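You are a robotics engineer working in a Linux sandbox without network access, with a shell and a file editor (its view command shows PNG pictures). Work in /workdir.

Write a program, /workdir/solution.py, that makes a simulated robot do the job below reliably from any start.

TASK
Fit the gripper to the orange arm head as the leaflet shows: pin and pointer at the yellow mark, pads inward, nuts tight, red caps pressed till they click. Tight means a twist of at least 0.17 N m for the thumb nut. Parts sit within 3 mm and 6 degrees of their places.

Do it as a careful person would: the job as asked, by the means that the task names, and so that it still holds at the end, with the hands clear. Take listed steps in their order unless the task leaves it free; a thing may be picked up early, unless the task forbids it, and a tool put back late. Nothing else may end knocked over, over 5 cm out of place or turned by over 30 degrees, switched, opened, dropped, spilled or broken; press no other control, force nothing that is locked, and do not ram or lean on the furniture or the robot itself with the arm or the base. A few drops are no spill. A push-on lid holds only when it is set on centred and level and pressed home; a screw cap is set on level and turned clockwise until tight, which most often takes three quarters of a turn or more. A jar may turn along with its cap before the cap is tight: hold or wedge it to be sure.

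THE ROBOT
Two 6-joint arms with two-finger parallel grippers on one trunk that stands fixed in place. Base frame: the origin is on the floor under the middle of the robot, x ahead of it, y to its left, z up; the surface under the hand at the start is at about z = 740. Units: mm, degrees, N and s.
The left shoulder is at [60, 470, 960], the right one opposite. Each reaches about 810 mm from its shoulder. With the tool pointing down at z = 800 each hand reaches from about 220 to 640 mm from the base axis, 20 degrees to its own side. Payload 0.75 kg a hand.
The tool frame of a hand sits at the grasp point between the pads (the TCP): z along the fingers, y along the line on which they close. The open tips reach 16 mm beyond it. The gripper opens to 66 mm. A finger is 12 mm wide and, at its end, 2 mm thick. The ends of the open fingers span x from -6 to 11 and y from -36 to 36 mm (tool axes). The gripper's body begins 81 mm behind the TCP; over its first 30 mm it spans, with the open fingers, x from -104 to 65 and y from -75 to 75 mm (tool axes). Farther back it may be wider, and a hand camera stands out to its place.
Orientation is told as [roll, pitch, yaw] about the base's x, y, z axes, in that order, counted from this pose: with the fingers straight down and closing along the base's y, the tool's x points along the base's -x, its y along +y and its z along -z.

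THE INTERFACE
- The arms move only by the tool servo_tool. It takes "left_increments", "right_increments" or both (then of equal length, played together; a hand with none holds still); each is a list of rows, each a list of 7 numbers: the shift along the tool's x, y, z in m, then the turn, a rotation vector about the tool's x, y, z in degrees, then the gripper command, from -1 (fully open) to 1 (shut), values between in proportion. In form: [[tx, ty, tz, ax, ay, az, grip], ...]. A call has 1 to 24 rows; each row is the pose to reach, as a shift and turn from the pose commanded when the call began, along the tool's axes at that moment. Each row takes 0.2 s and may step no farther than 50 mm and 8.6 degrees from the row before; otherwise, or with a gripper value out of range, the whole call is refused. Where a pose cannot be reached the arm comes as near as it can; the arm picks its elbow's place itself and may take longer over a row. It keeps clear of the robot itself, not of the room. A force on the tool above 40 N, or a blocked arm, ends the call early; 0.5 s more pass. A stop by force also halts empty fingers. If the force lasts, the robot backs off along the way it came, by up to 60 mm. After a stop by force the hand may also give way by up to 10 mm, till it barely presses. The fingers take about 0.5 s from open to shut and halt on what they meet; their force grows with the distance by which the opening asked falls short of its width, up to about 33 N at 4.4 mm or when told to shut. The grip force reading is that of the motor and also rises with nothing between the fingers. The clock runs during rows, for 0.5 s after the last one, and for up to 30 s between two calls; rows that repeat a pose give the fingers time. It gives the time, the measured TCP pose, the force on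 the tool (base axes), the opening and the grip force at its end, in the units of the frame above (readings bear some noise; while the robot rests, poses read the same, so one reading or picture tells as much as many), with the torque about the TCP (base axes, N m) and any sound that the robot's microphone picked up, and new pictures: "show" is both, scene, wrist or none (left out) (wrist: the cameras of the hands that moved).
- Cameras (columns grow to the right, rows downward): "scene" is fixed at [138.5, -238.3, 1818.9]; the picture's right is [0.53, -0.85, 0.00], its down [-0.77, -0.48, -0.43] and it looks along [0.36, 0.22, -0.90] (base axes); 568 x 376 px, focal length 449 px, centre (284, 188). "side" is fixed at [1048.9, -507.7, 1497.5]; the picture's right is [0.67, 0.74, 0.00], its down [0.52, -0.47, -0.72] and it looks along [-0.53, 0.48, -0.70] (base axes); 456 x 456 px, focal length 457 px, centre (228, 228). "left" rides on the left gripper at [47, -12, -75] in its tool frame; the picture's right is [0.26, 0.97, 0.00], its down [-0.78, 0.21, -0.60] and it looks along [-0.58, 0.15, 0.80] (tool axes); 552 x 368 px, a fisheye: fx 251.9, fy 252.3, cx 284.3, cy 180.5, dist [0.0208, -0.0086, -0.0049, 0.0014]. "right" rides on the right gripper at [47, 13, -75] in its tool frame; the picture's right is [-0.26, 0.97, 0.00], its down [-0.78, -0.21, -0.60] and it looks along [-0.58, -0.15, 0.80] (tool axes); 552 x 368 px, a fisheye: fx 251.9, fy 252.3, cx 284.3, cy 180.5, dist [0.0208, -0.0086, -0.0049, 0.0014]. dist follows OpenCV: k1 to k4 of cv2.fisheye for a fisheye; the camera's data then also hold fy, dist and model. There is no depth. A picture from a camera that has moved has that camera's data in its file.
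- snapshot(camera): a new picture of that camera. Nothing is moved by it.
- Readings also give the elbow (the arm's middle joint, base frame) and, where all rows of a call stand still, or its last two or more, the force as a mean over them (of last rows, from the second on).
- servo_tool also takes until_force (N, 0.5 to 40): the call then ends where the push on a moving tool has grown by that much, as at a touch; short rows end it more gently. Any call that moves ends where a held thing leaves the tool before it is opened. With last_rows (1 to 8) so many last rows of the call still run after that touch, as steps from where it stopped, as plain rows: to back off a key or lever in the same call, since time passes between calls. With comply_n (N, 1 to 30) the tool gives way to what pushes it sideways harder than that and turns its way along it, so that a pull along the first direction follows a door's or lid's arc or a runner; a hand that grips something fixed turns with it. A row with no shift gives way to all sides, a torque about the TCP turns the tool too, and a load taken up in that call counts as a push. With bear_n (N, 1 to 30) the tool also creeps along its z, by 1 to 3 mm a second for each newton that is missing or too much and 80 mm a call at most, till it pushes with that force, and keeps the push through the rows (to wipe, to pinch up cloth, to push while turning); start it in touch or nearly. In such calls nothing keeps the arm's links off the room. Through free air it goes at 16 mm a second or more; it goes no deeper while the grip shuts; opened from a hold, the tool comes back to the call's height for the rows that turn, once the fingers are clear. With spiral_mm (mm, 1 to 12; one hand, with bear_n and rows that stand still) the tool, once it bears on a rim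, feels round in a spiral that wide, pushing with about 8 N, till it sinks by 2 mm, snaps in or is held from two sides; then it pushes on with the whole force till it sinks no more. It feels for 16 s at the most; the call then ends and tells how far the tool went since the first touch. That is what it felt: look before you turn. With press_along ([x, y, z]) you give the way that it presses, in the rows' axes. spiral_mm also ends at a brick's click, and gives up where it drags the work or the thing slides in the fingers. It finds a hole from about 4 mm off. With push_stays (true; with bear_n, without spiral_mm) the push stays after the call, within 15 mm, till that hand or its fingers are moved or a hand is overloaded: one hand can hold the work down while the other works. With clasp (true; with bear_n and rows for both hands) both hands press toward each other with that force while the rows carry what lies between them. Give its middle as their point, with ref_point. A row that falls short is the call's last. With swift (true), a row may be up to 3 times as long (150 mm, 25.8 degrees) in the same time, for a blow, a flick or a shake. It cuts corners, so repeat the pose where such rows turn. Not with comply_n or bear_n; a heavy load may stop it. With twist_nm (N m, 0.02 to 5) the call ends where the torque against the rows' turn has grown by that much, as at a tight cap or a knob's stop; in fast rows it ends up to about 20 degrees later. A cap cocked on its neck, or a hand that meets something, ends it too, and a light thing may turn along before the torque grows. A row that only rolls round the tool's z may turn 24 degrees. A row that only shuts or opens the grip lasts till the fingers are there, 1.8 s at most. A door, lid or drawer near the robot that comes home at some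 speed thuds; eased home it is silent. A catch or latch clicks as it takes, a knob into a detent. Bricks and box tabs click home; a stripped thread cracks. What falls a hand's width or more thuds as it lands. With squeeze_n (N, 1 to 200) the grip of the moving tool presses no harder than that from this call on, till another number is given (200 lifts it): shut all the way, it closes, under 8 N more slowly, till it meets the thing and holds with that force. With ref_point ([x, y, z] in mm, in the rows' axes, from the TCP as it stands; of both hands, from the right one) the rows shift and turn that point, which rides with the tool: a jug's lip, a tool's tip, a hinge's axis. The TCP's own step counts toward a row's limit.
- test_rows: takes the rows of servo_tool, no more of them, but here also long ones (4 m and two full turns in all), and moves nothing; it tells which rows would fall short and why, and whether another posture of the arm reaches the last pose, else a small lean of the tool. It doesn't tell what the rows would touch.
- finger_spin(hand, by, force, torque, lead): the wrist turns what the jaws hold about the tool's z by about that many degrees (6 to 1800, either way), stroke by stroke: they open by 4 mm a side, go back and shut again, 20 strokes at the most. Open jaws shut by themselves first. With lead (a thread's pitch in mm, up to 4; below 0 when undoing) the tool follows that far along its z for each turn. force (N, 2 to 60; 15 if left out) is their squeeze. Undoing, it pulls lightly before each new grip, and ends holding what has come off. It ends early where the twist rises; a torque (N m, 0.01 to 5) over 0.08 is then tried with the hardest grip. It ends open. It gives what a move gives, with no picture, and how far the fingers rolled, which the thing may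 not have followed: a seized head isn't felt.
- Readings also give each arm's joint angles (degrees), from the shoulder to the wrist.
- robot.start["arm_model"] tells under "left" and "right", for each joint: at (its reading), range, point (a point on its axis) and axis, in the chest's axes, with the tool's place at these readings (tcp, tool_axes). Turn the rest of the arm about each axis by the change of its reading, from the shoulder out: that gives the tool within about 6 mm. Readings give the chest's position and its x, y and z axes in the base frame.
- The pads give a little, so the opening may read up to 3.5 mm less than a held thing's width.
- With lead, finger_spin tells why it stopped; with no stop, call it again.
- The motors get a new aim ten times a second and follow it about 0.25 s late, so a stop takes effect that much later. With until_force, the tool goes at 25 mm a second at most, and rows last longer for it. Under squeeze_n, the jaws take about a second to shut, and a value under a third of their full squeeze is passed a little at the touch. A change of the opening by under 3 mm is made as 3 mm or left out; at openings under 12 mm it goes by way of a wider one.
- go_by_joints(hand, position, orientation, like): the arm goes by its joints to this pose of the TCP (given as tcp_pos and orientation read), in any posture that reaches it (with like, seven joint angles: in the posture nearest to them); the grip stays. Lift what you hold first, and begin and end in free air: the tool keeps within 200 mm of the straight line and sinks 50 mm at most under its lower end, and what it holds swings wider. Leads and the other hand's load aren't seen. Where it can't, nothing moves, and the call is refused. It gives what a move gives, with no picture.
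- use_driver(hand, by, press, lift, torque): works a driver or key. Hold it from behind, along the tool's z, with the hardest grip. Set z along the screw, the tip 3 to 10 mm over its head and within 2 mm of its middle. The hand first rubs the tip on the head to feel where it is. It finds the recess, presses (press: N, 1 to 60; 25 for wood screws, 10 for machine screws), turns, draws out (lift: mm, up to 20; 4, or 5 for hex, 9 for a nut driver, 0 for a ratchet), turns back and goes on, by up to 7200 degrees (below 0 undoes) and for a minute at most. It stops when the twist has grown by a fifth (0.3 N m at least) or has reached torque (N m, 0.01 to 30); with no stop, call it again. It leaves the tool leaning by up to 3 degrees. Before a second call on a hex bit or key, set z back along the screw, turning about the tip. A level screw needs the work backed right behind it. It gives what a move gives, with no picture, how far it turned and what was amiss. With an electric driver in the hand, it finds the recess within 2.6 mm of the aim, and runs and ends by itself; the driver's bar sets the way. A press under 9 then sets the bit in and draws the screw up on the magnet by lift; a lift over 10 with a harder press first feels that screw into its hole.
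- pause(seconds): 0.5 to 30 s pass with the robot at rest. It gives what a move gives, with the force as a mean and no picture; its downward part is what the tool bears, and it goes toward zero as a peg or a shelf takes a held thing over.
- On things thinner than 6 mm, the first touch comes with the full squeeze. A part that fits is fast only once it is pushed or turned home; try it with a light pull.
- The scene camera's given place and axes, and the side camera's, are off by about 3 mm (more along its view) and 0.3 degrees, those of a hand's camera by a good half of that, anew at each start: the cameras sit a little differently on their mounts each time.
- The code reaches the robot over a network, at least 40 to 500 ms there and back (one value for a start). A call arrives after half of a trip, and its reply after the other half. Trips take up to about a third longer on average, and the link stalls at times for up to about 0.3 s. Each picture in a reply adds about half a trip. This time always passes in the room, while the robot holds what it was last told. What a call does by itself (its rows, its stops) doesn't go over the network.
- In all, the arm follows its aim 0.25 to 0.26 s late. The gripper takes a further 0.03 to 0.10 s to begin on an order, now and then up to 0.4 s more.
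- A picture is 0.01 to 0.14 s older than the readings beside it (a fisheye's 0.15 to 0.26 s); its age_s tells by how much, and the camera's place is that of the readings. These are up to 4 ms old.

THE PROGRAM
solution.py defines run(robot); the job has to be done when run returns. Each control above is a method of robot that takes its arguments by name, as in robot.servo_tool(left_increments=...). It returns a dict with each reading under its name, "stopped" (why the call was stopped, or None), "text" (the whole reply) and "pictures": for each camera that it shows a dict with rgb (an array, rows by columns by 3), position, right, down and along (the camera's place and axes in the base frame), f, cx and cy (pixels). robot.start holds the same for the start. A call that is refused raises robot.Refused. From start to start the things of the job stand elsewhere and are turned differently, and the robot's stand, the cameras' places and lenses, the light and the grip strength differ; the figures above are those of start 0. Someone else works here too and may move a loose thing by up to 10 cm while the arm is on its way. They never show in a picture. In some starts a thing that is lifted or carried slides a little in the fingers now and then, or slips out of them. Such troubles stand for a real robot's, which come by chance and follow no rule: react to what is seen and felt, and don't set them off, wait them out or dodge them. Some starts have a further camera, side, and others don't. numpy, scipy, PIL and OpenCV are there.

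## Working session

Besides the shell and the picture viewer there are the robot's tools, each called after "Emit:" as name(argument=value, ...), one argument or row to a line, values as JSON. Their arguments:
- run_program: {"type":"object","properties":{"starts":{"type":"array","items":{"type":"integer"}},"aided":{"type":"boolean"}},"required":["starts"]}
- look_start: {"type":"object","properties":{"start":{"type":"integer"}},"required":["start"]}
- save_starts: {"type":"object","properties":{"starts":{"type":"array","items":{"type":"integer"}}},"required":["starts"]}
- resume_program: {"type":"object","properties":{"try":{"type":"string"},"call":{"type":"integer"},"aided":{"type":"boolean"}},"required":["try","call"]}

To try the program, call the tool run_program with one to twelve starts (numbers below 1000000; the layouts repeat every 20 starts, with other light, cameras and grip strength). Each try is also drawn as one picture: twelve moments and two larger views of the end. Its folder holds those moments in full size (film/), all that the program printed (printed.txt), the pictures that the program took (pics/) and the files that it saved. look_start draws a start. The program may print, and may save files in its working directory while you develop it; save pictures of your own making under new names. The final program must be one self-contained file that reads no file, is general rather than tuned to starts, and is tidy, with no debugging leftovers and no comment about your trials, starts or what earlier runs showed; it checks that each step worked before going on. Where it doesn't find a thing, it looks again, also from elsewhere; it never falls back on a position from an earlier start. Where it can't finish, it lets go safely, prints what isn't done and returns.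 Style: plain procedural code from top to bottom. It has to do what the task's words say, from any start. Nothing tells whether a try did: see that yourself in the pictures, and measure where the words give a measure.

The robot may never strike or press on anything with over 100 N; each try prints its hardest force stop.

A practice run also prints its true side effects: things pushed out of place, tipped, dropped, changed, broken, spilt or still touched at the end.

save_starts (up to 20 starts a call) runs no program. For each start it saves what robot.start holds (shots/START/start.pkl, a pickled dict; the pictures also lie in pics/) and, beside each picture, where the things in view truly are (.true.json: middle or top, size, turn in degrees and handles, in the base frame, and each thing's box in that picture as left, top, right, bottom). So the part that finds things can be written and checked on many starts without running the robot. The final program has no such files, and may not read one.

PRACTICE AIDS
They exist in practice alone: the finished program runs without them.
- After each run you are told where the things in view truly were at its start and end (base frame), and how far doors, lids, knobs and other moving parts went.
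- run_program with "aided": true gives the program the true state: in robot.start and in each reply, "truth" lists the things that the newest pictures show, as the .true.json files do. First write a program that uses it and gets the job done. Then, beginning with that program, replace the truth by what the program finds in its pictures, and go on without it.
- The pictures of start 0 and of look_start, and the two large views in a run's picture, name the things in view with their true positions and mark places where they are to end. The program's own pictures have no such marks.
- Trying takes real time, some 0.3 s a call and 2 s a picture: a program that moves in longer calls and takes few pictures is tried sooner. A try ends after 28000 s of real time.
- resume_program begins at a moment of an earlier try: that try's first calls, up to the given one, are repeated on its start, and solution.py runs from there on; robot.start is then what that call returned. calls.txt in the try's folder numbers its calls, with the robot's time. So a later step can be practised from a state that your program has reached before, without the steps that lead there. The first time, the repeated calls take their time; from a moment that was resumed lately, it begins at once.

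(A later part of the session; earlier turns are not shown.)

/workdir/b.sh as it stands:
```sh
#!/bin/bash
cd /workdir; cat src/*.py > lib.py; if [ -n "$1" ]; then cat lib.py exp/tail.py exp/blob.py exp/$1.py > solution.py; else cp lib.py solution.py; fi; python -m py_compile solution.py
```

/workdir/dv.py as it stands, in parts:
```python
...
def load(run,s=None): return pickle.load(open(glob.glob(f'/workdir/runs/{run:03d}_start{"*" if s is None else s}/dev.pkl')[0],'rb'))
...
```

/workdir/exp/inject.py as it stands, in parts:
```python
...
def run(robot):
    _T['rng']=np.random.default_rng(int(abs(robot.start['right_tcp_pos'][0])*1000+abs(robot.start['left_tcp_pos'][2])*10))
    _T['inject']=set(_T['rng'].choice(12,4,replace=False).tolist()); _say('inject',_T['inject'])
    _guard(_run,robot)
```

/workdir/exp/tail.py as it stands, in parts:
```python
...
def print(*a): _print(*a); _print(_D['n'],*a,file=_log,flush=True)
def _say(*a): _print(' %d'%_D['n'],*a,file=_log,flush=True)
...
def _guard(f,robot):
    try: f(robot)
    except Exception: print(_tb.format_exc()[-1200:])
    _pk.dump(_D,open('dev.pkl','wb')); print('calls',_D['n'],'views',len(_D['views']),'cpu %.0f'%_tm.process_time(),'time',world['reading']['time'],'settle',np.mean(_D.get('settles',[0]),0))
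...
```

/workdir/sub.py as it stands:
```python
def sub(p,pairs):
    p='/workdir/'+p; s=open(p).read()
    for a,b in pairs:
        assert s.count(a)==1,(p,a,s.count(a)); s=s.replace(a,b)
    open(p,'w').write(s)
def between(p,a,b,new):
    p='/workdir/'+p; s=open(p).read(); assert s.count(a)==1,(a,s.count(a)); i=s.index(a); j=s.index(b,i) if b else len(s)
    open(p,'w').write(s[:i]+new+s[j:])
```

Emit:
run_program(
  starts=[160,161,162,163,164,165,166,167,168,169,170,171],
  aided=true,
)

```text
start 160: the program crashed; ended at 0 s after 0 calls; force stops 0; side effects: none; picture: runs/028_start160/film.png
truly, at the start (base frame, mm): centring ring middle [383.0, 213.0, 752.0], turned -4.0 degrees; index pin middle [349.0, 80.0, 752.0], turned 15.0 degrees; adaptor plate middle [497.0, 274.0, 746.0], turned 117.0 degrees; gripper body middle [695.0, 284.0, 774.0], turned 88.0 degrees; thick washer middle [403.0, -392.0, 744.0], turned 147.0 degrees; gripper finger middle [316.0, -68.0, 767.0], turned 42.0 degrees; thick washer middle [476.0, -186.0, 744.0], turned 58.0 degrees; gripper finger middle [657.0, -334.0, 767.0], turned 176.0 degrees; thumb nut middle [532.0, -152.0, 752.0], turned 5.0 degrees; lock cap middle [569.0, -275.0, 748.0], turned 131.0 degrees; thumb nut middle [484.0, -257.0, 752.0], turned -85.0 degrees; lock cap middle [461.0, -388.0, 748.0], turned -167.0 degrees
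truly, at the end (base frame, mm): centring ring middle [383.0, 213.0, 752.0], turned -4.0 degrees; index pin middle [349.0, 80.0, 752.0], turned 15.0 degrees; adaptor plate middle [497.0, 274.0, 746.0], turned 117.0 degrees; gripper body middle [695.0, 284.0, 774.0], turned 88.0 degrees; thick washer middle [403.0, -392.0, 744.0], turned 147.0 degrees; gripper finger middle [316.0, -68.0, 767.0], turned 42.0 degrees; thick washer middle [476.0, -186.0, 744.0], turned 58.0 degrees; gripper finger middle [657.0, -334.0, 767.0], turned 176.0 degrees; thumb nut middle [532.0, -152.0, 752.0], turned 5.0 degrees; lock cap middle [569.0, -275.0, 748.0], turned 131.0 degrees; thumb nut middle [484.0, -257.0, 752.0], turned -85.0 degrees; lock cap middle [461.0, -388.0, 748.0], turned -167.0 degrees

  File "solution.py", line 1888, in run
    def run(robot): _guard(_run,robot)
                    ~~~~~~^^^^^^^^^^^^
  File "solution.py", line 1826, in _guard
    _pk.dump(_D,open('dev.pkl','wb')); print('calls',_D['n'],'views',len(_D['views']),'cpu %.0f'%_tm.process_time(),'time',world['reading']['time'],'settle',np.mean(_D.get('settles',[0]),0))
                                                                                                                           ~~~~~^^^^^^^^^^^
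KeyError: 'reading'

Traceback (most recent call last):
  File "solution.py", line 1824, in _guard
    try: f(robot)
         ~^^^^^^^
  File "solution.py", line 1888, in run
    def run(robot): _guard(_run,robot)
                    ~~~~~~^^^^^^^^^^^^
  File "solution.py", line 1826, in _guard
    _pk.dump(_D,open('dev.pkl','wb')); print('calls',_D['n'],'views',len(_D['views']),'cpu %.0f'%_tm.process_time(),'time',world['reading']['time'],'settle',np.mean(_D.get('settles',[0]),0))
                                                                                                                           ~~~~~^^^^^^^^^^^
KeyError: 'reading'

Traceback (most recent call last):
  File "solution.py", line 1824, in _guard
    try: f(robot)
         ~^^^^^^^
  File "solution.py", line 1888, in run
    def run(robot): _guard(_run,robot)
                    ~~~~~~^^^^^^^^^^^^
  File "solution.py", line 1826, in _guard
    _pk.dump(_D,open('dev.pkl','wb')); print('calls',_D['n'],'views',len(_D['views']),'cpu %.0f'%_tm.process_time(),'time',world['reading']['time'],'settle',np.mean(_D.get('settles',[0]),0))
                                                                                                                           ~~~~~^^^^^^^^^^^
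KeyError: 'reading'

Traceback (most recent call last):
  File "solution.py", line 1912, in run
    _guard(_run,robot)
    ~~~~~~^^^^^^^^^^^^
  File "solution.py", line 1826, in _guard
    _pk.dump(_D,open('dev.pkl','wb')); print('calls',_D['n'],'views',len(_D['views']),'cpu %.0f'%_tm.process_time(),'time',world['reading']['time'],'settle',np.mean(_D.get('settles',[0]),0))
                                                                                                                           ~~~~~^^^^^^^^^^^
KeyError: 'reading'

start 161: the program crashed; ended at 0 s after 0 calls; force stops 0; side effects: none; picture: runs/028_start161/film.png
truly, at the start (base frame, mm): centring ring middle [350.0, 70.0, 752.0], turned -65.0 degrees; index pin middle [349.0, 145.0, 752.0], turned 88.0 degrees; adaptor plate middle [464.0, 229.0, 746.0], turned 165.0 degrees; gripper body middle [656.0, 268.0, 774.0], turned 23.0 degrees; thick washer middle [341.0, -36.0, 744.0], turned -48.0 degrees; gripper finger middle [597.0, -291.0, 767.0], turned 18.0 degrees; thick washer middle [594.0, -227.0, 744.0], turned -67.0 degrees; gripper finger middle [317.0, -126.0, 767.0], turned -129.0 degrees; thumb nut middle [442.0, -161.0, 752.0], turned -10.0 degrees; lock cap middle [676.0, -173.0, 748.0], turned -147.0 degrees; thumb nut middle [533.0, -182.0, 752.0], turned -175.0 degrees; lock cap middle [426.0, -227.0, 748.0], turned -124.0 degrees
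truly, at the end (base frame, mm): centring ring middle [350.0, 70.0, 752.0], turned -65.0 degrees; index pin middle [349.0, 145.0, 752.0], turned 88.0 degrees; adaptor plate middle [464.0, 229.0, 746.0], turned 165.0 degrees; gripper body middle [656.0, 268.0, 774.0], turned 23.0 degrees; thick washer middle [341.0, -36.0, 744.0], turned -48.0 degrees; gripper finger middle [597.0, -291.0, 767.0], turned 18.0 degrees; thick washer middle [594.0, -227.0, 744.0], turned -67.0 degrees; gripper finger middle [317.0, -126.0, 767.0], turned -129.0 degrees; thumb nut middle [442.0, -161.0, 752.0], turned -10.0 degrees; lock cap middle [676.0, -173.0, 748.0], turned -147.0 degrees; thumb nut middle [533.0, -182.0, 752.0], turned -175.0 degrees; lock cap middle [426.0, -227.0, 748.0], turned -124.0 degrees

  File "solution.py", line 1888, in run
    def run(robot): _guard(_run,robot)
                    ~~~~~~^^^^^^^^^^^^
  File "solution.py", line 1826, in _guard
    _pk.dump(_D,open('dev.pkl','wb')); print('calls',_D['n'],'views',len(_D['views']),'cpu %.0f'%_tm.process_time(),'time',world['reading']['time'],'settle',np.mean(_D.get('settles',[0]),0))
                                                                                                                           ~~~~~^^^^^^^^^^^
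KeyError: 'reading'

Traceback (most recent call last):
  File "solution.py", line 1824, in _guard
    try: f(robot)
         ~^^^^^^^
  File "solution.py", line 1888, in run
    def run(robot): _guard(_run,robot)
                    ~~~~~~^^^^^^^^^^^^
  File "solution.py", line 1826, in _guard
    _pk.dump(_D,open('dev.pkl','wb')); print('calls',_D['n'],'views',len(_D['views']),'cpu %.0f'%_tm.process_time(),'time',world['reading']['time'],'settle',np.mean(_D.get('settles',[0]),0))
                                                                                                                           ~~~~~^^^^^^^^^^^
KeyError: 'reading'

Traceback (most recent call last):
  File "solution.py", line 1824, in _guard
    try: f(robot)
         ~^^^^^^^
  File "solution.py", line 1888, in run
    def run(robot): _guard(_run,robot)
                    ~~~~~~^^^^^^^^^^^^
  File "solution.py", line 1826, in _guard
    _pk.dump(_D,open('dev.pkl','wb')); print('calls',_D['n'],'views',len(_D['views']),'cpu %.0f'%_tm.process_time(),'time',world['reading']['time'],'settle',np.mean(_D.get('settles',[0]),0))
                                                                                                                           ~~~~~^^^^^^^^^^^
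KeyError: 'reading'

Traceback (most recent call last):
  File "solution.py", line 1912, in run
    _guard(_run,robot)
    ~~~~~~^^^^^^^^^^^^
  File "solution.py", line 1826, in _guard
    _pk.dump(_D,open('dev.pkl','wb')); print('calls',_D['n'],'views',len(_D['views']),'cpu %.0f'%_tm.process_time(),'time',world['reading']['time'],'settle',np.mean(_D.get('settles',[0]),0))
                                                                                                                           ~~~~~^^^^^^^^^^^
KeyError: 'reading'

start 162: the program crashed; ended at 0 s after 0 calls; force stops 0; side effects: none; picture: runs/028_start162/film.png
truly, at the start (base frame, mm): centring ring middle [377.0, 360.0, 752.0], turned -46.0 degrees; index pin middle [380.0, 186.0, 752.0], turned -113.0 degrees; adaptor plate middle [524.0, 230.0, 746.0], turned -147.0 degrees; gripper body middle [730.0, 330.0, 774.0], turned 173.0 degrees; thick washer middle [325.0, 80.0, 744.0], turned 124.0 degrees; gripper finger middle [645.0, -229.0, 767.0], turned -109.0 degrees; thick washer middle [303.0, -219.0, 744.0], turned 72.0 degrees; gripper finger middle [426.0, -150.0, 767.0], turned 129.0 degrees; thumb nut middle [550.0, -155.0, 752.0], turned -77.0 degrees; lock cap middle [479.0, -116.0, 748.0], turned 111.0 degrees; thumb nut middle [344.0, -354.0, 752.0], turned -54.0 degrees; lock cap middle [606.0, -154.0, 748.0], turned -136.0 degrees
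truly, at the end (base frame, mm): centring ring middle [377.0, 360.0, 752.0], turned -46.0 degrees; index pin middle [380.0, 186.0, 752.0], turned -113.0 degrees; adaptor plate middle [524.0, 230.0, 746.0], turned -147.0 degrees; gripper body middle [730.0, 330.0, 774.0], turned 173.0 degrees; thick washer middle [325.0, 80.0, 744.0], turned 124.0 degrees; gripper finger middle [645.0, -229.0, 767.0], turned -109.0 degrees; thick washer middle [303.0, -219.0, 744.0], turned 72.0 degrees; gripper finger middle [426.0, -150.0, 767.0], turned 129.0 degrees; thumb nut middle [550.0, -155.0, 752.0], turned -77.0 degrees; lock cap middle [479.0, -116.0, 748.0], turned 111.0 degrees; thumb nut middle [344.0, -354.0, 752.0], turned -54.0 degrees; lock cap middle [606.0, -154.0, 748.0], turned -136.0 degrees

  File "solution.py", line 1888, in run
    def run(robot): _guard(_run,robot)
                    ~~~~~~^^^^^^^^^^^^
  File "solution.py", line 1826, in _guard
    _pk.dump(_D,open('dev.pkl','wb')); print('calls',_D['n'],'views',len(_D['views']),'cpu %.0f'%_tm.process_time(),'time',world['reading']['time'],'settle',np.mean(_D.get('settles',[0]),0))
                                                                                                                           ~~~~~^^^^^^^^^^^
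KeyError: 'reading'

Traceback (most recent call last):
  File "solution.py", line 1824, in _guard
    try: f(robot)
         ~^^^^^^^
  File "solution.py", line 1888, in run
    def run(robot): _guard(_run,robot)
                    ~~~~~~^^^^^^^^^^^^
  File "solution.py", line 1826, in _guard
    _pk.dump(_D,open('dev.pkl','wb')); print('calls',_D['n'],'views',len(_D['views']),'cpu %.0f'%_tm.process_time(),'time',world['reading']['time'],'settle',np.mean(_D.get('settles',[0]),0))
                                                                                                                           ~~~~~^^^^^^^^^^^
KeyError: 'reading'

Traceback (most recent call last):
  File "solution.py", line 1824, in _guard
    try: f(robot)
         ~^^^^^^^
  File "solution.py", line 1888, in run
    def run(robot): _guard(_run,robot)
                    ~~~~~~^^^^^^^^^^^^
  File "solution.py", line 1826, in _guard
    _pk.dump(_D,open('dev.pkl','wb')); print('calls',_D['n'],'views',len(_D['views']),'cpu %.0f'%_tm.process_time(),'time',world['reading']['time'],'settle',np.mean(_D.get('settles',[0]),0))
                                                                                                                           ~~~~~^^^^^^^^^^^
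KeyError: 'reading'

Traceback (most recent call last):
  File "solution.py", line 1912, in run
    _guard(_run,robot)
    ~~~~~~^^^^^^^^^^^^
  File "solution.py", line 1826, in _guard
    _pk.dump(_D,open('dev.pkl','wb')); print('calls',_D['n'],'views',len(_D['views']),'cpu %.0f'%_tm.process_time(),'time',world['reading']['time'],'settle',np.mean(_D.get('settles',[0]),0))
                                                                                                                           ~~~~~^^^^^^^^^^^
KeyError: 'reading'

start 163: the program crashed; ended at 0 s after 0 calls; force stops 0; side effects: none; picture: runs/028_start163/film.png
truly, at the start (base frame, mm): centring ring middle [367.0, -91.0, 752.0], turned -111.0 degrees; index pin middle [278.0, 244.0, 752.0], turned 72.0 degrees; adaptor plate middle [366.0, 294.0, 746.0], turned 100.0 degrees; gripper body middle [555.0, 299.0, 774.0], turned 53.0 degrees; thick washer middle [289.0, 78.0, 744.0], turned 173.0 degrees; gripper finger middle [465.0, -229.0, 767.0], turned 150.0 degrees; thick washer middle [245.0, -17.0, 744.0], turned -164.0 degrees; gripper finger middle [578.0, -79.0, 767.0], turned 133.0 degrees; thumb nut middle [455.0, -90.0, 752.0], turned -89.0 degrees; lock cap middle [596.0, -151.0, 748.0], turned -133.0 degrees; thumb nut middle [329.0, -236.0, 752.0], turned -110.0 degrees; lock cap middle [533.0, -277.0, 748.0], turned 77.0 degrees; leaflet middle [785.0, -238.0, 873.0], turned -91.0 degrees
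truly, at the end (base frame, mm): centring ring middle [367.0, -91.0, 752.0], turned -111.0 degrees; index pin middle [278.0, 244.0, 752.0], turned 72.0 degrees; adaptor plate middle [366.0, 294.0, 746.0], turned 100.0 degrees; gripper body middle [555.0, 299.0, 774.0], turned 53.0 degrees; thick washer middle [289.0, 78.0, 744.0], turned 173.0 degrees; gripper finger middle [465.0, -229.0, 767.0], turned 150.0 degrees; thick washer middle [245.0, -17.0, 744.0], turned -164.0 degrees; gripper finger middle [578.0, -79.0, 767.0], turned 133.0 degrees; thumb nut middle [455.0, -90.0, 752.0], turned -89.0 degrees; lock cap middle [596.0, -151.0, 748.0], turned -133.0 degrees; thumb nut middle [329.0, -236.0, 752.0], turned -110.0 degrees; lock cap middle [533.0, -277.0, 748.0], turned 77.0 degrees; leaflet middle [785.0, -238.0, 873.0], turned -91.0 degrees

  File "solution.py", line 1888, in run
    def run(robot): _guard(_run,robot)
                    ~~~~~~^^^^^^^^^^^^
  File "solution.py", line 1826, in _guard
    _pk.dump(_D,open('dev.pkl','wb')); print('calls',_D['n'],'views',len(_D['views']),'cpu %.0f'%_tm.process_time(),'time',world['reading']['time'],'settle',np.mean(_D.get('settles',[0]),0))
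                                                                                                                           ~~~~~^^^^^^^^^^^
KeyError: 'reading'

Traceback (most recent call last):
  File "solution.py", line 1824, in _guard
    try: f(robot)
         ~^^^^^^^
  File "solution.py", line 1888, in run
    def run(robot): _guard(_run,robot)
                    ~~~~~~^^^^^^^^^^^^
  File "solution.py", line 1826, in _guard
    _pk.dump(_D,open('dev.pkl','wb')); print('calls',_D['n'],'views',len(_D['views']),'cpu %.0f'%_tm.process_time(),'time',world['reading']['time'],'settle',np.mean(_D.get('settles',[0]),0))
                                                                                                                           ~~~~~^^^^^^^^^^^
KeyError: 'reading'

Traceback (most recent call last):
  File "solution.py", line 1824, in _guard
    try: f(robot)
         ~^^^^^^^
  File "solution.py", line 1888, in run
    def run(robot): _guard(_run,robot)
                    ~~~~~~^^^^^^^^^^^^
  File "solution.py", line 1826, in _guard
    _pk.dump(_D,open('dev.pkl','wb')); print('calls',_D['n'],'views',len(_D['views']),'cpu %.0f'%_tm.process_time(),'time',world['reading']['time'],'settle',np.mean(_D.get('settles',[0]),0))
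                                                                                                                           ~~~~~^^^^^^^^^^^
KeyError: 'reading'

Traceback (most recent call last):
  File "solution.py", line 1912, in run
    _guard(_run,robot)
    ~~~~~~^^^^^^^^^^^^
  File "solution.py", line 1826, in _guard
    _pk.dump(_D,open('dev.pkl','wb')); print('calls',_D['n'],'views',len(_D['views']),'cpu %.0f'%_tm.process_time(),'time',world['reading']['time'],'settle',np.mean(_D.get('settles',[0]),0))
                                                                                                                           ~~~~~^^^^^^^^^^^
KeyError: 'reading'

start 164: the program crashed; ended at 0 s after 0 calls; force stops 0; side effects: none; picture: runs/028_start164/film.png
truly, at the start (base frame, mm): centring ring middle [453.0, 259.0, 752.0], turned 70.0 degrees; index pin middle [411.0, 216.0, 752.0], turned 142.0 degrees; adaptor plate middle [412.0, 416.0, 746.0], turned 1.0 degrees; gripper body middle [626.0, 242.0, 774.0], turned 86.0 degrees; thick washer middle [288.0, 138.0, 744.0], turned -47.0 degrees; gripper finger middle [631.0, -358.0, 767.0], turned 101.0 degrees; thick washer middle [346.0, -78.0, 744.0], turned 104.0 degrees; gripper finger middle [482.0, -236.0, 767.0], turned -176.0 degrees; thumb nut middle [555.0, -124.0, 752.0], turned -34.0 degrees; lock cap middle [622.0, -163.0, 748.0], turned -42.0 degrees; thumb nut middle [600.0, -211.0, 752.0], turned -39.0 degrees; lock cap middle [510.0, -301.0, 748.0], turned 121.0 degrees
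truly, at the end (base frame, mm): centring ring middle [453.0, 259.0, 752.0], turned 70.0 degrees; index pin middle [411.0, 216.0, 752.0], turned 142.0 degrees; adaptor plate middle [412.0, 416.0, 746.0], turned 1.0 degrees; gripper body middle [626.0, 242.0, 774.0], turned 86.0 degrees; thick washer middle [288.0, 138.0, 744.0], turned -47.0 degrees; gripper finger middle [631.0, -358.0, 767.0], turned 101.0 degrees; thick washer middle [346.0, -78.0, 744.0], turned 104.0 degrees; gripper finger middle [482.0, -236.0, 767.0], turned -176.0 degrees; thumb nut middle [555.0, -124.0, 752.0], turned -34.0 degrees; lock cap middle [622.0, -163.0, 748.0], turned -42.0 degrees; thumb nut middle [600.0, -211.0, 752.0], turned -39.0 degrees; lock cap middle [510.0, -301.0, 748.0], turned 121.0 degrees

  File "solution.py", line 1888, in run
    def run(robot): _guard(_run,robot)
                    ~~~~~~^^^^^^^^^^^^
  File "solution.py", line 1826, in _guard
    _pk.dump(_D,open('dev.pkl','wb')); print('calls',_D['n'],'views',len(_D['views']),'cpu %.0f'%_tm.process_time(),'time',world['reading']['time'],'settle',np.mean(_D.get('settles',[0]),0))
                                                                                                                           ~~~~~^^^^^^^^^^^
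KeyError: 'reading'

Traceback (most recent call last):
  File "solution.py", line 1824, in _guard
    try: f(robot)
         ~^^^^^^^
  File "solution.py", line 1888, in run
    def run(robot): _guard(_run,robot)
                    ~~~~~~^^^^^^^^^^^^
  File "solution.py", line 1826, in _guard
    _pk.dump(_D,open('dev.pkl','wb')); print('calls',_D['n'],'views',len(_D['views']),'cpu %.0f'%_tm.process_time(),'time',world['reading']['time'],'settle',np.mean(_D.get('settles',[0]),0))
                                                                                                                           ~~~~~^^^^^^^^^^^
KeyError: 'reading'

Traceback (most recent call last):
  File "solution.py", line 1824, in _guard
    try: f(robot)
         ~^^^^^^^
  File "solution.py", line 1888, in run
    def run(robot): _guard(_run,robot)
                    ~~~~~~^^^^^^^^^^^^
  File "solution.py", line 1826, in _guard
    _pk.dump(_D,open('dev.pkl','wb')); print('calls',_D['n'],'views',len(_D['views']),'cpu %.0f'%_tm.process_time(),'time',world['reading']['time'],'settle',np.mean(_D.get('settles',[0]),0))
                                                                                                                           ~~~~~^^^^^^^^^^^
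KeyError: 'reading'

Traceback (most recent call last):
  File "solution.py", line 1912, in run
    _guard(_run,robot)
    ~~~~~~^^^^^^^^^^^^
  File "solution.py", line 1826, in _guard
    _pk.dump(_D,open('dev.pkl','wb')); print('calls',_D['n'],'views',len(_D['views']),'cpu %.0f'%_tm.process_time(),'time',world['reading']['time'],'settle',np.mean(_D.get('settles',[0]),0))
                                                                                                                           ~~~~~^^^^^^^^^^^
KeyError: 'reading'

start 165: the program crashed; ended at 0 s after 0 calls; force stops 0; side effects: none; picture: runs/028_start165/film.png
truly, at the start (base frame, mm): centring ring middle [314.0, 367.0, 752.0], turned 114.0 degrees; index pin middle [257.0, 107.0, 752.0], turned 90.0 degrees; adaptor plate middle [485.0, 360.0, 746.0], turned -78.0 degrees; gripper body middle [696.0, 227.0, 774.0], turned 107.0 degrees; thick washer middle [295.0, -47.0, 744.0], turned -173.0 degrees; gripper finger middle [413.0, -145.0, 767.0], turned -11.0 degrees; thick washer middle [342.0, -161.0, 744.0], turned -170.0 degrees; gripper finger middle [281.0, -107.0, 767.0], turned 148.0 degrees; thumb nut middle [292.0, 52.0, 752.0], turned 19.0 degrees; lock cap middle [493.0, -87.0, 748.0], turned -23.0 degrees; thumb nut middle [383.0, -233.0, 752.0], turned -101.0 degrees; lock cap middle [482.0, -149.0, 748.0], turned 173.0 degrees; leaflet middle [722.0, -199.0, 873.0], turned -104.0 degrees
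truly, at the end (base frame, mm): centring ring middle [314.0, 367.0, 752.0], turned 114.0 degrees; index pin middle [257.0, 107.0, 752.0], turned 90.0 degrees; adaptor plate middle [485.0, 360.0, 746.0], turned -78.0 degrees; gripper body middle [696.0, 227.0, 774.0], turned 107.0 degrees; thick washer middle [295.0, -47.0, 744.0], turned -173.0 degrees; gripper finger middle [413.0, -145.0, 767.0], turned -11.0 degrees; thick washer middle [342.0, -161.0, 744.0], turned -170.0 degrees; gripper finger middle [281.0, -107.0, 767.0], turned 148.0 degrees; thumb nut middle [292.0, 52.0, 752.0], turned 19.0 degrees; lock cap middle [493.0, -87.0, 748.0], turned -23.0 degrees; thumb nut middle [383.0, -233.0, 752.0], turned -101.0 degrees; lock cap middle [482.0, -149.0, 748.0], turned 173.0 degrees; leaflet middle [722.0, -199.0, 873.0], turned -104.0 degrees

  File "solution.py", line 1888, in run
    def run(robot): _guard(_run,robot)
                    ~~~~~~^^^^^^^^^^^^
  File "solution.py", line 1826, in _guard
    _pk.dump(_D,open('dev.pkl','wb')); print('calls',_D['n'],'views',len(_D['views']),'cpu %.0f'%_tm.process_time(),'time',world['reading']['time'],'settle',np.mean(_D.get('settles',[0]),0))
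                                                                                                                           ~~~~~^^^^^^^^^^^
KeyError: 'reading'

Traceback (most recent call last):
  File "solution.py", line 1824, in _guard
    try: f(robot)
         ~^^^^^^^
  File "solution.py", line 1888, in run
    def run(robot): _guard(_run,robot)
                    ~~~~~~^^^^^^^^^^^^
  File "solution.py", line 1826, in _guard
    _pk.dump(_D,open('dev.pkl','wb')); print('calls',_D['n'],'views',len(_D['views']),'cpu %.0f'%_tm.process_time(),'time',world['reading']['time'],'settle',np.mean(_D.get('settles',[0]),0))
                                                                                                                           ~~~~~^^^^^^^^^^^
KeyError: 'reading'

Traceback (most recent call last):
  File "solution.py", line 1824, in _guard
    try: f(robot)
         ~^^^^^^^
  File "solution.py", line 1888, in run
    def run(robot): _guard(_run,robot)
                    ~~~~~~^^^^^^^^^^^^
  File "solution.py", line 1826, in _guard
    _pk.dump(_D,open('dev.pkl','wb')); print('calls',_D['n'],'views',len(_D['views']),'cpu %.0f'%_tm.process_time(),'time',world['reading']['time'],'settle',np.mean(_D.get('settles',[0]),0))
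                                                                                                                           ~~~~~^^^^^^^^^^^
KeyError: 'reading'

Traceback (most recent call last):
  File "solution.py", line 1912, in run
    _guard(_run,robot)
    ~~~~~~^^^^^^^^^^^^
  File "solution.py", line 1826, in _guard
    _pk.dump(_D,open('dev.pkl','wb')); print('calls',_D['n'],'views',len(_D['views']),'cpu %.0f'%_tm.process_time(),'time',world['reading']['time'],'settle',np.mean(_D.get('settles',[0]),0))
                                                                                                                           ~~~~~^^^^^^^^^^^
KeyError: 'reading'

start 166: the program crashed; ended at 0 s after 0 calls; force stops 0; side effects: none; picture: runs/028_start166/film.png
truly, at the start (base frame, mm): centring ring middle [307.0, -6.0, 752.0], turned 117.0 degrees; index pin middle [335.0, 66.0, 752.0], turned 174.0 degrees; adaptor plate middle [454.0, 277.0, 746.0], turned 98.0 degrees; gripper body middle [640.0, 255.0, 774.0], turned 21.0 degrees; thick washer middle [682.0, -214.0, 744.0], turned 24.0 degrees; gripper finger middle [580.0, -145.0, 767.0], turned 49.0 degrees; thick washer middle [532.0, -239.0, 744.0], turned 128.0 degrees; gripper finger middle [327.0, -333.0, 767.0], turned 72.0 degrees; thumb nut middle [454.0, -136.0, 752.0], turned -119.0 degrees; lock cap middle [501.0, -144.0, 748.0], turned 8.0 degrees; thumb nut middle [344.0, -107.0, 752.0], turned 113.0 degrees; lock cap middle [680.0, -152.0, 748.0], turned 88.0 degrees; rest pad middle [330.0, -1080.0, 1005.0], turned 90.0 degrees; rest pad middle [400.0, -1080.0, 1005.0], turned 90.0 degrees; pin stand middle [400.0, -1080.0, 972.0], turned 90.0 degrees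; guide pin middle [470.0, -1080.0, 1074.0], turned 90.0 degrees
truly, at the end (base frame, mm): centring ring middle [307.0, -6.0, 752.0], turned 117.0 degrees; index pin middle [335.0, 66.0, 752.0], turned 174.0 degrees; adaptor plate middle [454.0, 277.0, 746.0], turned 98.0 degrees; gripper body middle [640.0, 255.0, 774.0], turned 21.0 degrees; thick washer middle [682.0, -214.0, 744.0], turned 24.0 degrees; gripper finger middle [580.0, -145.0, 767.0], turned 49.0 degrees; thick washer middle [532.0, -239.0, 744.0], turned 128.0 degrees; gripper finger middle [327.0, -333.0, 767.0], turned 72.0 degrees; thumb nut middle [454.0, -136.0, 752.0], turned -119.0 degrees; lock cap middle [501.0, -144.0, 748.0], turned 8.0 degrees; thumb nut middle [344.0, -107.0, 752.0], turned 113.0 degrees; lock cap middle [680.0, -152.0, 748.0], turned 88.0 degrees; rest pad middle [330.0, -1080.0, 1005.0], turned 90.0 degrees; rest pad middle [400.0, -1080.0, 1005.0], turned 90.0 degrees; pin stand middle [400.0, -1080.0, 972.0], turned 90.0 degrees; guide pin middle [470.0, -1080.0, 1074.0], turned 90.0 degrees

  File "solution.py", line 1888, in run
    def run(robot): _guard(_run,robot)
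                    ~~~~~~^^^^^^^^^^^^
  File "solution.py", line 1826, in _guard
    _pk.dump(_D,open('dev.pkl','wb')); print('calls',_D['n'],'views',len(_D['views']),'cpu %.0f'%_tm.process_time(),'time',world['reading']['time'],'settle',np.mean(_D.get('settles',[0]),0))
                                                                                                                           ~~~~~^^^^^^^^^^^
KeyError: 'reading'

Traceback (most recent call last):
  File "solution.py", line 1824, in _guard
    try: f(robot)
         ~^^^^^^^
  File "solution.py", line 1888, in run
    def run(robot): _guard(_run,robot)
                    ~~~~~~^^^^^^^^^^^^
  File "solution.py", line 1826, in _guard
    _pk.dump(_D,open('dev.pkl','wb')); print('calls',_D['n'],'views',len(_D['views']),'cpu %.0f'%_tm.process_time(),'time',world['reading']['time'],'settle',np.mean(_D.get('settles',[0]),0))
                                                                                                                           ~~~~~^^^^^^^^^^^
KeyError: 'reading'

Traceback (most recent call last):
  File "solution.py", line 1824, in _guard
    try: f(robot)
         ~^^^^^^^
  File "solution.py", line 1888, in run
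    def run(robot): _guard(_run,robot)
                    ~~~~~~^^^^^^^^^^^^
  File "solution.py", line 1826, in _guard
    _pk.dump(_D,open('dev.pkl','wb')); print('calls',_D['n'],'views',len(_D['views']),'cpu %.0f'%_tm.process_time(),'time',world['reading']['time'],'settle',np.mean(_D.get('settles',[0]),0))
                                                                                                                           ~~~~~^^^^^^^^^^^
KeyError: 'reading'

Traceback (most recent call last):
  File "solution.py", line 1912, in run
    _guard(_run,robot)
    ~~~~~~^^^^^^^^^^^^
  File "solution.py", line 1826, in _guard
    _pk.dump(_D,open('dev.pkl','wb')); print('calls',_D['n'],'views',len(_D['views']),'cpu %.0f'%_tm.process_time(),'time',world['reading']['time'],'settle',np.mean(_D.get('settles',[0]),0))
                                                                                                                           ~~~~~^^^^^^^^^^^
KeyError: 'reading'

start 167: the program crashed; ended at 0 s after 0 calls; force stops 0; side effects: none; picture: runs/028_start167/film.png
truly, at the start (base frame, mm): centring ring middle [329.0, 116.0, 752.0], turned -101.0 degrees; index pin middle [329.0, 250.0, 752.0], turned -56.0 degrees; adaptor plate middle [420.0, 207.0, 746.0], turned -86.0 degrees; gripper body middle [571.0, 252.0, 774.0], turned -63.0 degrees; thick washer middle [570.0, -177.0, 744.0], turned 66.0 degrees; gripper finger middle [348.0, -308.0, 767.0], turned -2.0 degrees; thick washer middle [388.0, -395.0, 744.0], turned -7.0 degrees; gripper finger middle [407.0, -178.0, 767.0], turned -100.0 degrees; thumb nut middle [472.0, -227.0, 752.0], turned 55.0 degrees; lock cap middle [519.0, -213.0, 748.0], turned -10.0 degrees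; thumb nut middle [473.0, -447.0, 752.0], turned -179.0 degrees; lock cap middle [573.0, -346.0, 748.0], turned -166.0 degrees
truly, at the end (base frame, mm): centring ring middle [329.0, 116.0, 752.0], turned -101.0 degrees; index pin middle [329.0, 250.0, 752.0], turned -56.0 degrees; adaptor plate middle [420.0, 207.0, 746.0], turned -86.0 degrees; gripper body middle [571.0, 252.0, 774.0], turned -63.0 degrees; thick washer middle [570.0, -177.0, 744.0], turned 66.0 degrees; gripper finger middle [348.0, -308.0, 767.0], turned -2.0 degrees; thick washer middle [388.0, -395.0, 744.0], turned -7.0 degrees; gripper finger middle [407.0, -178.0, 767.0], turned -100.0 degrees; thumb nut middle [472.0, -227.0, 752.0], turned 55.0 degrees; lock cap middle [519.0, -213.0, 748.0], turned -10.0 degrees; thumb nut middle [473.0, -447.0, 752.0], turned -179.0 degrees; lock cap middle [573.0, -346.0, 748.0], turned -166.0 degrees

  File "solution.py", line 1888, in run
    def run(robot): _guard(_run,robot)
                    ~~~~~~^^^^^^^^^^^^
  File "solution.py", line 1826, in _guard
    _pk.dump(_D,open('dev.pkl','wb')); print('calls',_D['n'],'views',len(_D['views']),'cpu %.0f'%_tm.process_time(),'time',world['reading']['time'],'settle',np.mean(_D.get('settles',[0]),0))
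                                                                                                                           ~~~~~^^^^^^^^^^^
KeyError: 'reading'

Traceback (most recent call last):
  File "solution.py", line 1824, in _guard
    try: f(robot)
         ~^^^^^^^
  File "solution.py", line 1888, in run
    def run(robot): _guard(_run,robot)
                    ~~~~~~^^^^^^^^^^^^
  File "solution.py", line 1826, in _guard
    _pk.dump(_D,open('dev.pkl','wb')); print('calls',_D['n'],'views',len(_D['views']),'cpu %.0f'%_tm.process_time(),'time',world['reading']['time'],'settle',np.mean(_D.get('settles',[0]),0))
                                                                                                                           ~~~~~^^^^^^^^^^^
KeyError: 'reading'

Traceback (most recent call last):
  File "solution.py", line 1824, in _guard
    try: f(robot)
         ~^^^^^^^
  File "solution.py", line 1888, in run
    def run(robot): _guard(_run,robot)
                    ~~~~~~^^^^^^^^^^^^
  File "solution.py", line 1826, in _guard
    _pk.dump(_D,open('dev.pkl','wb')); print('calls',_D['n'],'views',len(_D['views']),'cpu %.0f'%_tm.process_time(),'time',world['reading']['time'],'settle',np.mean(_D.get('settles',[0]),0))
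                                                                                                                           ~~~~~^^^^^^^^^^^
KeyError: 'reading'

Traceback (most recent call last):
  File "solution.py", line 1912, in run
    _guard(_run,robot)
    ~~~~~~^^^^^^^^^^^^
  File "solution.py", line 1826, in _guard
    _pk.dump(_D,open('dev.pkl','wb')); print('calls',_D['n'],'views',len(_D['views']),'cpu %.0f'%_tm.process_time(),'time',world['reading']['time'],'settle',np.mean(_D.get('settles',[0]),0))
                                                                                                                           ~~~~~^^^^^^^^^^^
KeyError: 'reading'

start 168: the program crashed; ended at 0 s after 0 calls; force stops 0; side effects: none; picture: runs/028_start168/film.png
truly, at the start (base frame, mm): centring ring middle [350.0, 133.0, 752.0], turned -173.0 degrees; index pin middle [443.0, 319.0, 752.0], turned 132.0 degrees; adaptor plate middle [402.0, 214.0, 746.0], turned -11.0 degrees; gripper body middle [639.0, 214.0, 774.0], turned -150.0 degrees; thick washer middle [298.0, -166.0, 744.0], turned -85.0 degrees; gripper finger middle [311.0, -19.0, 767.0], turned -58.0 degrees; thick washer middle [647.0, -293.0, 744.0], turned 33.0 degrees; gripper finger middle [425.0, -298.0, 767.0], turned 86.0 degrees; thumb nut middle [530.0, -196.0, 752.0], turned 142.0 degrees; lock cap middle [505.0, -149.0, 748.0], turned 79.0 degrees; thumb nut middle [426.0, -151.0, 752.0], turned -36.0 degrees; lock cap middle [591.0, -220.0, 748.0], turned -56.0 degrees
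truly, at the end (base frame, mm): centring ring middle [350.0, 133.0, 752.0], turned -173.0 degrees; index pin middle [443.0, 319.0, 752.0], turned 132.0 degrees; adaptor plate middle [402.0, 214.0, 746.0], turned -11.0 degrees; gripper body middle [639.0, 214.0, 774.0], turned -150.0 degrees; thick washer middle [298.0, -166.0, 744.0], turned -85.0 degrees; gripper finger middle [311.0, -19.0, 767.0], turned -58.0 degrees; thick washer middle [647.0, -293.0, 744.0], turned 33.0 degrees; gripper finger middle [425.0, -298.0, 767.0], turned 86.0 degrees; thumb nut middle [530.0, -196.0, 752.0], turned 142.0 degrees; lock cap middle [505.0, -149.0, 748.0], turned 79.0 degrees; thumb nut middle [426.0, -151.0, 752.0], turned -36.0 degrees; lock cap middle [591.0, -220.0, 748.0], turned -56.0 degrees

  File "solution.py", line 1888, in run
    def run(robot): _guard(_run,robot)
                    ~~~~~~^^^^^^^^^^^^
  File "solution.py", line 1826, in _guard
    _pk.dump(_D,open('dev.pkl','wb')); print('calls',_D['n'],'views',len(_D['views']),'cpu %.0f'%_tm.process_time(),'time',world['reading']['time'],'settle',np.mean(_D.get('settles',[0]),0))
                                                                                                                           ~~~~~^^^^^^^^^^^
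KeyError: 'reading'

Traceback (most recent call last):
  File "solution.py", line 1824, in _guard
    try: f(robot)
         ~^^^^^^^
  File "solution.py", line 1888, in run
    def run(robot): _guard(_run,robot)
                    ~~~~~~^^^^^^^^^^^^
  File "solution.py", line 1826, in _guard
    _pk.dump(_D,open('dev.pkl','wb')); print('calls',_D['n'],'views',len(_D['views']),'cpu %.0f'%_tm.process_time(),'time',world['reading']['time'],'settle',np.mean(_D.get('settles',[0]),0))
                                                                                                                           ~~~~~^^^^^^^^^^^
KeyError: 'reading'

Traceback (most recent call last):
  File "solution.py", line 1824, in _guard
    try: f(robot)
         ~^^^^^^^
  File "solution.py", line 1888, in run
    def run(robot): _guard(_run,robot)
                    ~~~~~~^^^^^^^^^^^^
  File "solution.py", line 1826, in _guard
    _pk.dump(_D,open('dev.pkl','wb')); print('calls',_D['n'],'views',len(_D['views']),'cpu %.0f'%_tm.process_time(),'time',world['reading']['time'],'settle',np.mean(_D.get('settles',[0]),0))
                                                                                                                           ~~~~~^^^^^^^^^^^
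KeyError: 'reading'

Traceback (most recent call last):
  File "solution.py", line 1912, in run
    _guard(_run,robot)
    ~~~~~~^^^^^^^^^^^^
  File "solution.py", line 1826, in _guard
    _pk.dump(_D,open('dev.pkl','wb')); print('calls',_D['n'],'views',len(_D['views']),'cpu %.0f'%_tm.process_time(),'time',world['reading']['time'],'settle',np.mean(_D.get('settles',[0]),0))
                                                                                                                           ~~~~~^^^^^^^^^^^
KeyError: 'reading'

start 169: the program crashed; ended at 0 s after 0 calls; force stops 0; side effects: none; picture: runs/028_start169/film.png
truly, at the start (base frame, mm): centring ring middle [362.0, 353.0, 752.0], turned -158.0 degrees; index pin middle [325.0, 113.0, 752.0], turned 87.0 degrees; adaptor plate middle [413.0, 224.0, 746.0], turned 161.0 degrees; gripper body middle [621.0, 264.0, 774.0], turned -29.0 degrees; thick washer middle [537.0, -358.0, 744.0], turned 107.0 degrees; gripper finger middle [557.0, -154.0, 767.0], turned -159.0 degrees; thick washer middle [367.0, -351.0, 744.0], turned -50.0 degrees; gripper finger middle [651.0, -194.0, 767.0], turned 139.0 degrees; thumb nut middle [351.0, -77.0, 752.0], turned -93.0 degrees; lock cap middle [625.0, -138.0, 748.0], turned -90.0 degrees; thumb nut middle [411.0, -212.0, 752.0], turned -117.0 degrees; lock cap middle [611.0, -303.0, 748.0], turned -108.0 degrees; rest pad middle [330.0, -1080.0, 1005.0], turned 90.0 degrees; rest pad middle [400.0, -1080.0, 1005.0], turned 90.0 degrees; pin stand middle [400.0, -1080.0, 972.0], turned 90.0 degrees
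truly, at the end (base frame, mm): centring ring middle [362.0, 353.0, 752.0], turned -158.0 degrees; index pin middle [325.0, 113.0, 752.0], turned 87.0 degrees; adaptor plate middle [413.0, 224.0, 746.0], turned 161.0 degrees; gripper body middle [621.0, 264.0, 774.0], turned -29.0 degrees; thick washer middle [537.0, -358.0, 744.0], turned 107.0 degrees; gripper finger middle [557.0, -154.0, 767.0], turned -159.0 degrees; thick washer middle [367.0, -351.0, 744.0], turned -50.0 degrees; gripper finger middle [651.0, -194.0, 767.0], turned 139.0 degrees; thumb nut middle [351.0, -77.0, 752.0], turned -93.0 degrees; lock cap middle [625.0, -138.0, 748.0], turned -90.0 degrees; thumb nut middle [411.0, -212.0, 752.0], turned -117.0 degrees; lock cap middle [611.0, -303.0, 748.0], turned -108.0 degrees; rest pad middle [330.0, -1080.0, 1005.0], turned 90.0 degrees; rest pad middle [400.0, -1080.0, 1005.0], turned 90.0 degrees; pin stand middle [400.0, -1080.0, 972.0], turned 90.0 degrees

  File "solution.py", line 1888, in run
    def run(robot): _guard(_run,robot)
                    ~~~~~~^^^^^^^^^^^^
  File "solution.py", line 1826, in _guard
    _pk.dump(_D,open('dev.pkl','wb')); print('calls',_D['n'],'views',len(_D['views']),'cpu %.0f'%_tm.process_time(),'time',world['reading']['time'],'settle',np.mean(_D.get('settles',[0]),0))
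                                                                                                                           ~~~~~^^^^^^^^^^^
KeyError: 'reading'

Traceback (most recent call last):
  File "solution.py", line 1824, in _guard
    try: f(robot)
         ~^^^^^^^
  File "solution.py", line 1888, in run
    def run(robot): _guard(_run,robot)
                    ~~~~~~^^^^^^^^^^^^
  File "solution.py", line 1826, in _guard
    _pk.dump(_D,open('dev.pkl','wb')); print('calls',_D['n'],'views',len(_D['views']),'cpu %.0f'%_tm.process_time(),'time',world['reading']['time'],'settle',np.mean(_D.get('settles',[0]),0))
                                                                                                                           ~~~~~^^^^^^^^^^^
KeyError: 'reading'

Traceback (most recent call last):
  File "solution.py", line 1824, in _guard
    try: f(robot)
         ~^^^^^^^
  File "solution.py", line 1888, in run
    def run(robot): _guard(_run,robot)
                    ~~~~~~^^^^^^^^^^^^
  File "solution.py", line 1826, in _guard
    _pk.dump(_D,open('dev.pkl','wb')); print('calls',_D['n'],'views',len(_D['views']),'cpu %.0f'%_tm.process_time(),'time',world['reading']['time'],'settle',np.mean(_D.get('settles',[0]),0))
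                                                                                                                           ~~~~~^^^^^^^^^^^
KeyError: 'reading'

Traceback (most recent call last):
  File "solution.py", line 1912, in run
    _guard(_run,robot)
    ~~~~~~^^^^^^^^^^^^
  File "solution.py", line 1826, in _guard
    _pk.dump(_D,open('dev.pkl','wb')); print('calls',_D['n'],'views',len(_D['views']),'cpu %.0f'%_tm.process_time(),'time',world['reading']['time'],'settle',np.mean(_D.get('settles',[0]),0))
                                                                                                                           ~~~~~^^^^^^^^^^^
KeyError: 'reading'

start 170: the program crashed; ended at 0 s after 0 calls; force stops 0; side effects: none; picture: runs/028_start170/film.png
truly, at the start (base frame, mm): centring ring middle [348.0, -6.0, 752.0], turned 175.0 degrees; index pin middle [304.0, 156.0, 752.0], turned -84.0 degrees; adaptor plate middle [411.0, 225.0, 746.0], turned 166.0 degrees; gripper body middle [692.0, 219.0, 774.0], turned 168.0 degrees; thick washer middle [360.0, -362.0, 744.0], turned -147.0 degrees; gripper finger middle [367.0, -285.0, 767.0], turned -159.0 degrees; thick washer middle [390.0, -233.0, 744.0], turned -79.0 degrees; gripper finger middle [502.0, -334.0, 767.0], turned -28.0 degrees; thumb nut middle [380.0, -160.0, 752.0], turned 170.0 degrees; lock cap middle [532.0, -179.0, 748.0], turned 51.0 degrees; thumb nut middle [549.0, -271.0, 752.0], turned 67.0 degrees; lock cap middle [444.0, -191.0, 748.0], turned -30.0 degrees
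truly, at the end (base frame, mm): centring ring middle [348.0, -6.0, 752.0], turned 175.0 degrees; index pin middle [304.0, 156.0, 752.0], turned -84.0 degrees; adaptor plate middle [411.0, 225.0, 746.0], turned 166.0 degrees; gripper body middle [692.0, 219.0, 774.0], turned 168.0 degrees; thick washer middle [360.0, -362.0, 744.0], turned -147.0 degrees; gripper finger middle [367.0, -285.0, 767.0], turned -159.0 degrees; thick washer middle [390.0, -233.0, 744.0], turned -79.0 degrees; gripper finger middle [502.0, -334.0, 767.0], turned -28.0 degrees; thumb nut middle [380.0, -160.0, 752.0], turned 170.0 degrees; lock cap middle [532.0, -179.0, 748.0], turned 51.0 degrees; thumb nut middle [549.0, -271.0, 752.0], turned 67.0 degrees; lock cap middle [444.0, -191.0, 748.0], turned -30.0 degrees

  File "solution.py", line 1888, in run
    def run(robot): _guard(_run,robot)
                    ~~~~~~^^^^^^^^^^^^
  File "solution.py", line 1826, in _guard
    _pk.dump(_D,open('dev.pkl','wb')); print('calls',_D['n'],'views',len(_D['views']),'cpu %.0f'%_tm.process_time(),'time',world['reading']['time'],'settle',np.mean(_D.get('settles',[0]),0))
                                                                                                                           ~~~~~^^^^^^^^^^^
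KeyError: 'reading'

Traceback (most recent call last):
  File "solution.py", line 1824, in _guard
    try: f(robot)
         ~^^^^^^^
  File "solution.py", line 1888, in run
    def run(robot): _guard(_run,robot)
                    ~~~~~~^^^^^^^^^^^^
  File "solution.py", line 1826, in _guard
    _pk.dump(_D,open('dev.pkl','wb')); print('calls',_D['n'],'views',len(_D['views']),'cpu %.0f'%_tm.process_time(),'time',world['reading']['time'],'settle',np.mean(_D.get('settles',[0]),0))
                                                                                                                           ~~~~~^^^^^^^^^^^
KeyError: 'reading'

Traceback (most recent call last):
  File "solution.py", line 1824, in _guard
    try: f(robot)
         ~^^^^^^^
  File "solution.py", line 1888, in run
    def run(robot): _guard(_run,robot)
                    ~~~~~~^^^^^^^^^^^^
  File "solution.py", line 1826, in _guard
    _pk.dump(_D,open('dev.pkl','wb')); print('calls',_D['n'],'views',len(_D['views']),'cpu %.0f'%_tm.process_time(),'time',world['reading']['time'],'settle',np.mean(_D.get('settles',[0]),0))
                                                                                                                           ~~~~~^^^^^^^^^^^
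KeyError: 'reading'

Traceback (most recent call last):
  File "solution.py", line 1912, in run
    _guard(_run,robot)
    ~~~~~~^^^^^^^^^^^^
  File "solution.py", line 1826, in _guard
    _pk.dump(_D,open('dev.pkl','wb')); print('calls',_D['n'],'views',len(_D['views']),'cpu %.0f'%_tm.process_time(),'time',world['reading']['time'],'settle',np.mean(_D.get('settles',[0]),0))
                                                                                                                           ~~~~~^^^^^^^^^^^
KeyError: 'reading'

start 171: the program crashed; ended at 0 s after 0 calls; force stops 0; side effects: none; picture: runs/028_start171/film.png
truly, at the start (base frame, mm): centring ring middle [539.0, 251.0, 752.0], turned 67.0 degrees; index pin middle [337.0, 78.0, 752.0], turned -14.0 degrees; adaptor plate middle [385.0, 462.0, 746.0], turned 91.0 degrees; gripper body middle [516.0, 355.0, 774.0], turned -180.0 degrees; thick washer middle [370.0, -205.0, 744.0], turned 151.0 degrees; gripper finger middle [365.0, -112.0, 767.0], turned -74.0 degrees; thick washer middle [425.0, -153.0, 744.0], turned -131.0 degrees; gripper finger middle [652.0, -49.0, 767.0], turned -80.0 degrees; thumb nut middle [440.0, -75.0, 752.0], turned -93.0 degrees; lock cap middle [613.0, -111.0, 748.0], turned -9.0 degrees; thumb nut middle [419.0, -294.0, 752.0], turned 71.0 degrees; lock cap middle [475.0, -204.0, 748.0], turned 36.0 degrees
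truly, at the end (base frame, mm): centring ring middle [539.0, 251.0, 752.0], turned 67.0 degrees; index pin middle [337.0, 78.0, 752.0], turned -14.0 degrees; adaptor plate middle [385.0, 462.0, 746.0], turned 91.0 degrees; gripper body middle [516.0, 355.0, 774.0], turned -180.0 degrees; thick washer middle [370.0, -205.0, 744.0], turned 151.0 degrees; gripper finger middle [365.0, -112.0, 767.0], turned -74.0 degrees; thick washer middle [425.0, -153.0, 744.0], turned -131.0 degrees; gripper finger middle [652.0, -49.0, 767.0], turned -80.0 degrees; thumb nut middle [440.0, -75.0, 752.0], turned -93.0 degrees; lock cap middle [613.0, -111.0, 748.0], turned -9.0 degrees; thumb nut middle [419.0, -294.0, 752.0], turned 71.0 degrees; lock cap middle [475.0, -204.0, 748.0], turned 36.0 degrees

  File "solution.py", line 1888, in run
    def run(robot): _guard(_run,robot)
                    ~~~~~~^^^^^^^^^^^^
  File "solution.py", line 1826, in _guard
    _pk.dump(_D,open('dev.pkl','wb')); print('calls',_D['n'],'views',len(_D['views']),'cpu %.0f'%_tm.process_time(),'time',world['reading']['time'],'settle',np.mean(_D.get('settles',[0]),0))
                                                                                                                           ~~~~~^^^^^^^^^^^
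KeyError: 'reading'

Traceback (most recent call last):
  File "solution.py", line 1824, in _guard
    try: f(robot)
         ~^^^^^^^
  File "solution.py", line 1888, in run
    def run(robot): _guard(_run,robot)
                    ~~~~~~^^^^^^^^^^^^
  File "solution.py", line 1826, in _guard
    _pk.dump(_D,open('dev.pkl','wb')); print('calls',_D['n'],'views',len(_D['views']),'cpu %.0f'%_tm.process_time(),'time',world['reading']['time'],'settle',np.mean(_D.get('settles',[0]),0))
                                                                                                                           ~~~~~^^^^^^^^^^^
KeyError: 'reading'

Traceback (most recent call last):
  File "solution.py", line 1824, in _guard
    try: f(robot)
         ~^^^^^^^
  File "solution.py", line 1888, in run
    def run(robot): _guard(_run,robot)
                    ~~~~~~^^^^^^^^^^^^
  File "solution.py", line 1826, in _guard
    _pk.dump(_D,open('dev.pkl','wb')); print('calls',_D['n'],'views',len(_D['views']),'cpu %.0f'%_tm.process_time(),'time',world['reading']['time'],'settle',np.mean(_D.get('settles',[0]),0))
                                                                                                                           ~~~~~^^^^^^^^^^^
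KeyError: 'reading'

Traceback (most recent call last):
  File "solution.py", line 1912, in run
    _guard(_run,robot)
    ~~~~~~^^^^^^^^^^^^
  File "solution.py", line 1826, in _guard
    _pk.dump(_D,open('dev.pkl','wb')); print('calls',_D['n'],'views',len(_D['views']),'cpu %.0f'%_tm.process_time(),'time',world['reading']['time'],'settle',np.mean(_D.get('settles',[0]),0))
                                                                                                                           ~~~~~^^^^^^^^^^^
KeyError: 'reading'
```

```bash
cd /workdir && wc -l exp/full.py && python - <<'E'
from sub import *
between('exp/inject.py','_fp=fit_part',None,'''def run(robot):
    _T['rng']=np.random.default_rng(int(abs(robot.start['right_tcp_pos'][0])*1000+abs(robot.start['left_tcp_pos'][2])*10))
    _T['inject']=set(_T['rng'].choice(12,4,replace=False).tolist()); _say('inject',_T['inject'])
    _guard(_run,robot)
''')
E
grep -n "_tv\b\|_rc\b" exp/tail.py; ./b.sh inject; cat > smoke.py <<'E'
# replays the first recorded calls of a run, to catch crashes early
import pickle,runpy,os,sys
D=pickle.load(open('/workdir/runs/027_start140/dev.pkl','rb'))
views={v['call']:v for v in D['views']}
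class R:
    class Refused(Exception): pass
    start=pickle.load(open('/workdir/shots/0/start.pkl','rb')); n=0
    def __getattr__(s,name):
        def f(**k):
            while s.n<len(D['calls']) and D['calls'][s.n][0]!=name: s.n+=1
            if s.n>int(sys.argv[1]): print('smoke ok'); os._exit(0)
            r=dict(D['calls'][s.n][2]); s.n+=1
            if name=='snapshot': r['pictures']={k['camera']:views[s.n]['lens']}
            return r
        return f
os.makedirs('/tmp/smoke',exist_ok=True); os.chdir('/tmp/smoke')
runpy.run_path('/workdir/solution.py')['run'](R())
E
export OMP_NUM_THREADS=1; timeout 300 python -u smoke.py 30; cat /tmp/smoke/log.txt | head
```

```text
0 exp/full.py
smoke ok
 0 inject {0, 9, 2, 4}
 3 find_head 0.75 <490.7 17.9 840.0 y-0.0 t0.0>
 6 sight_head left True f0.91<491.2 21.1 840.0 y-0.1 t0.0>
 9 sight_head left True f0.92<491.9 21.3 840.0 y-0.1 t0.0>
 13 sight_head left True f0.88<492.6 21.5 839.7 y-0.1 t0.0>
 16 sight_head left True f0.92<493.8 24.0 839.8 y-0.2 t0.0>
 19 sight_head left True f0.86<493.3 23.2 839.7 y-0.2 t0.0>
```

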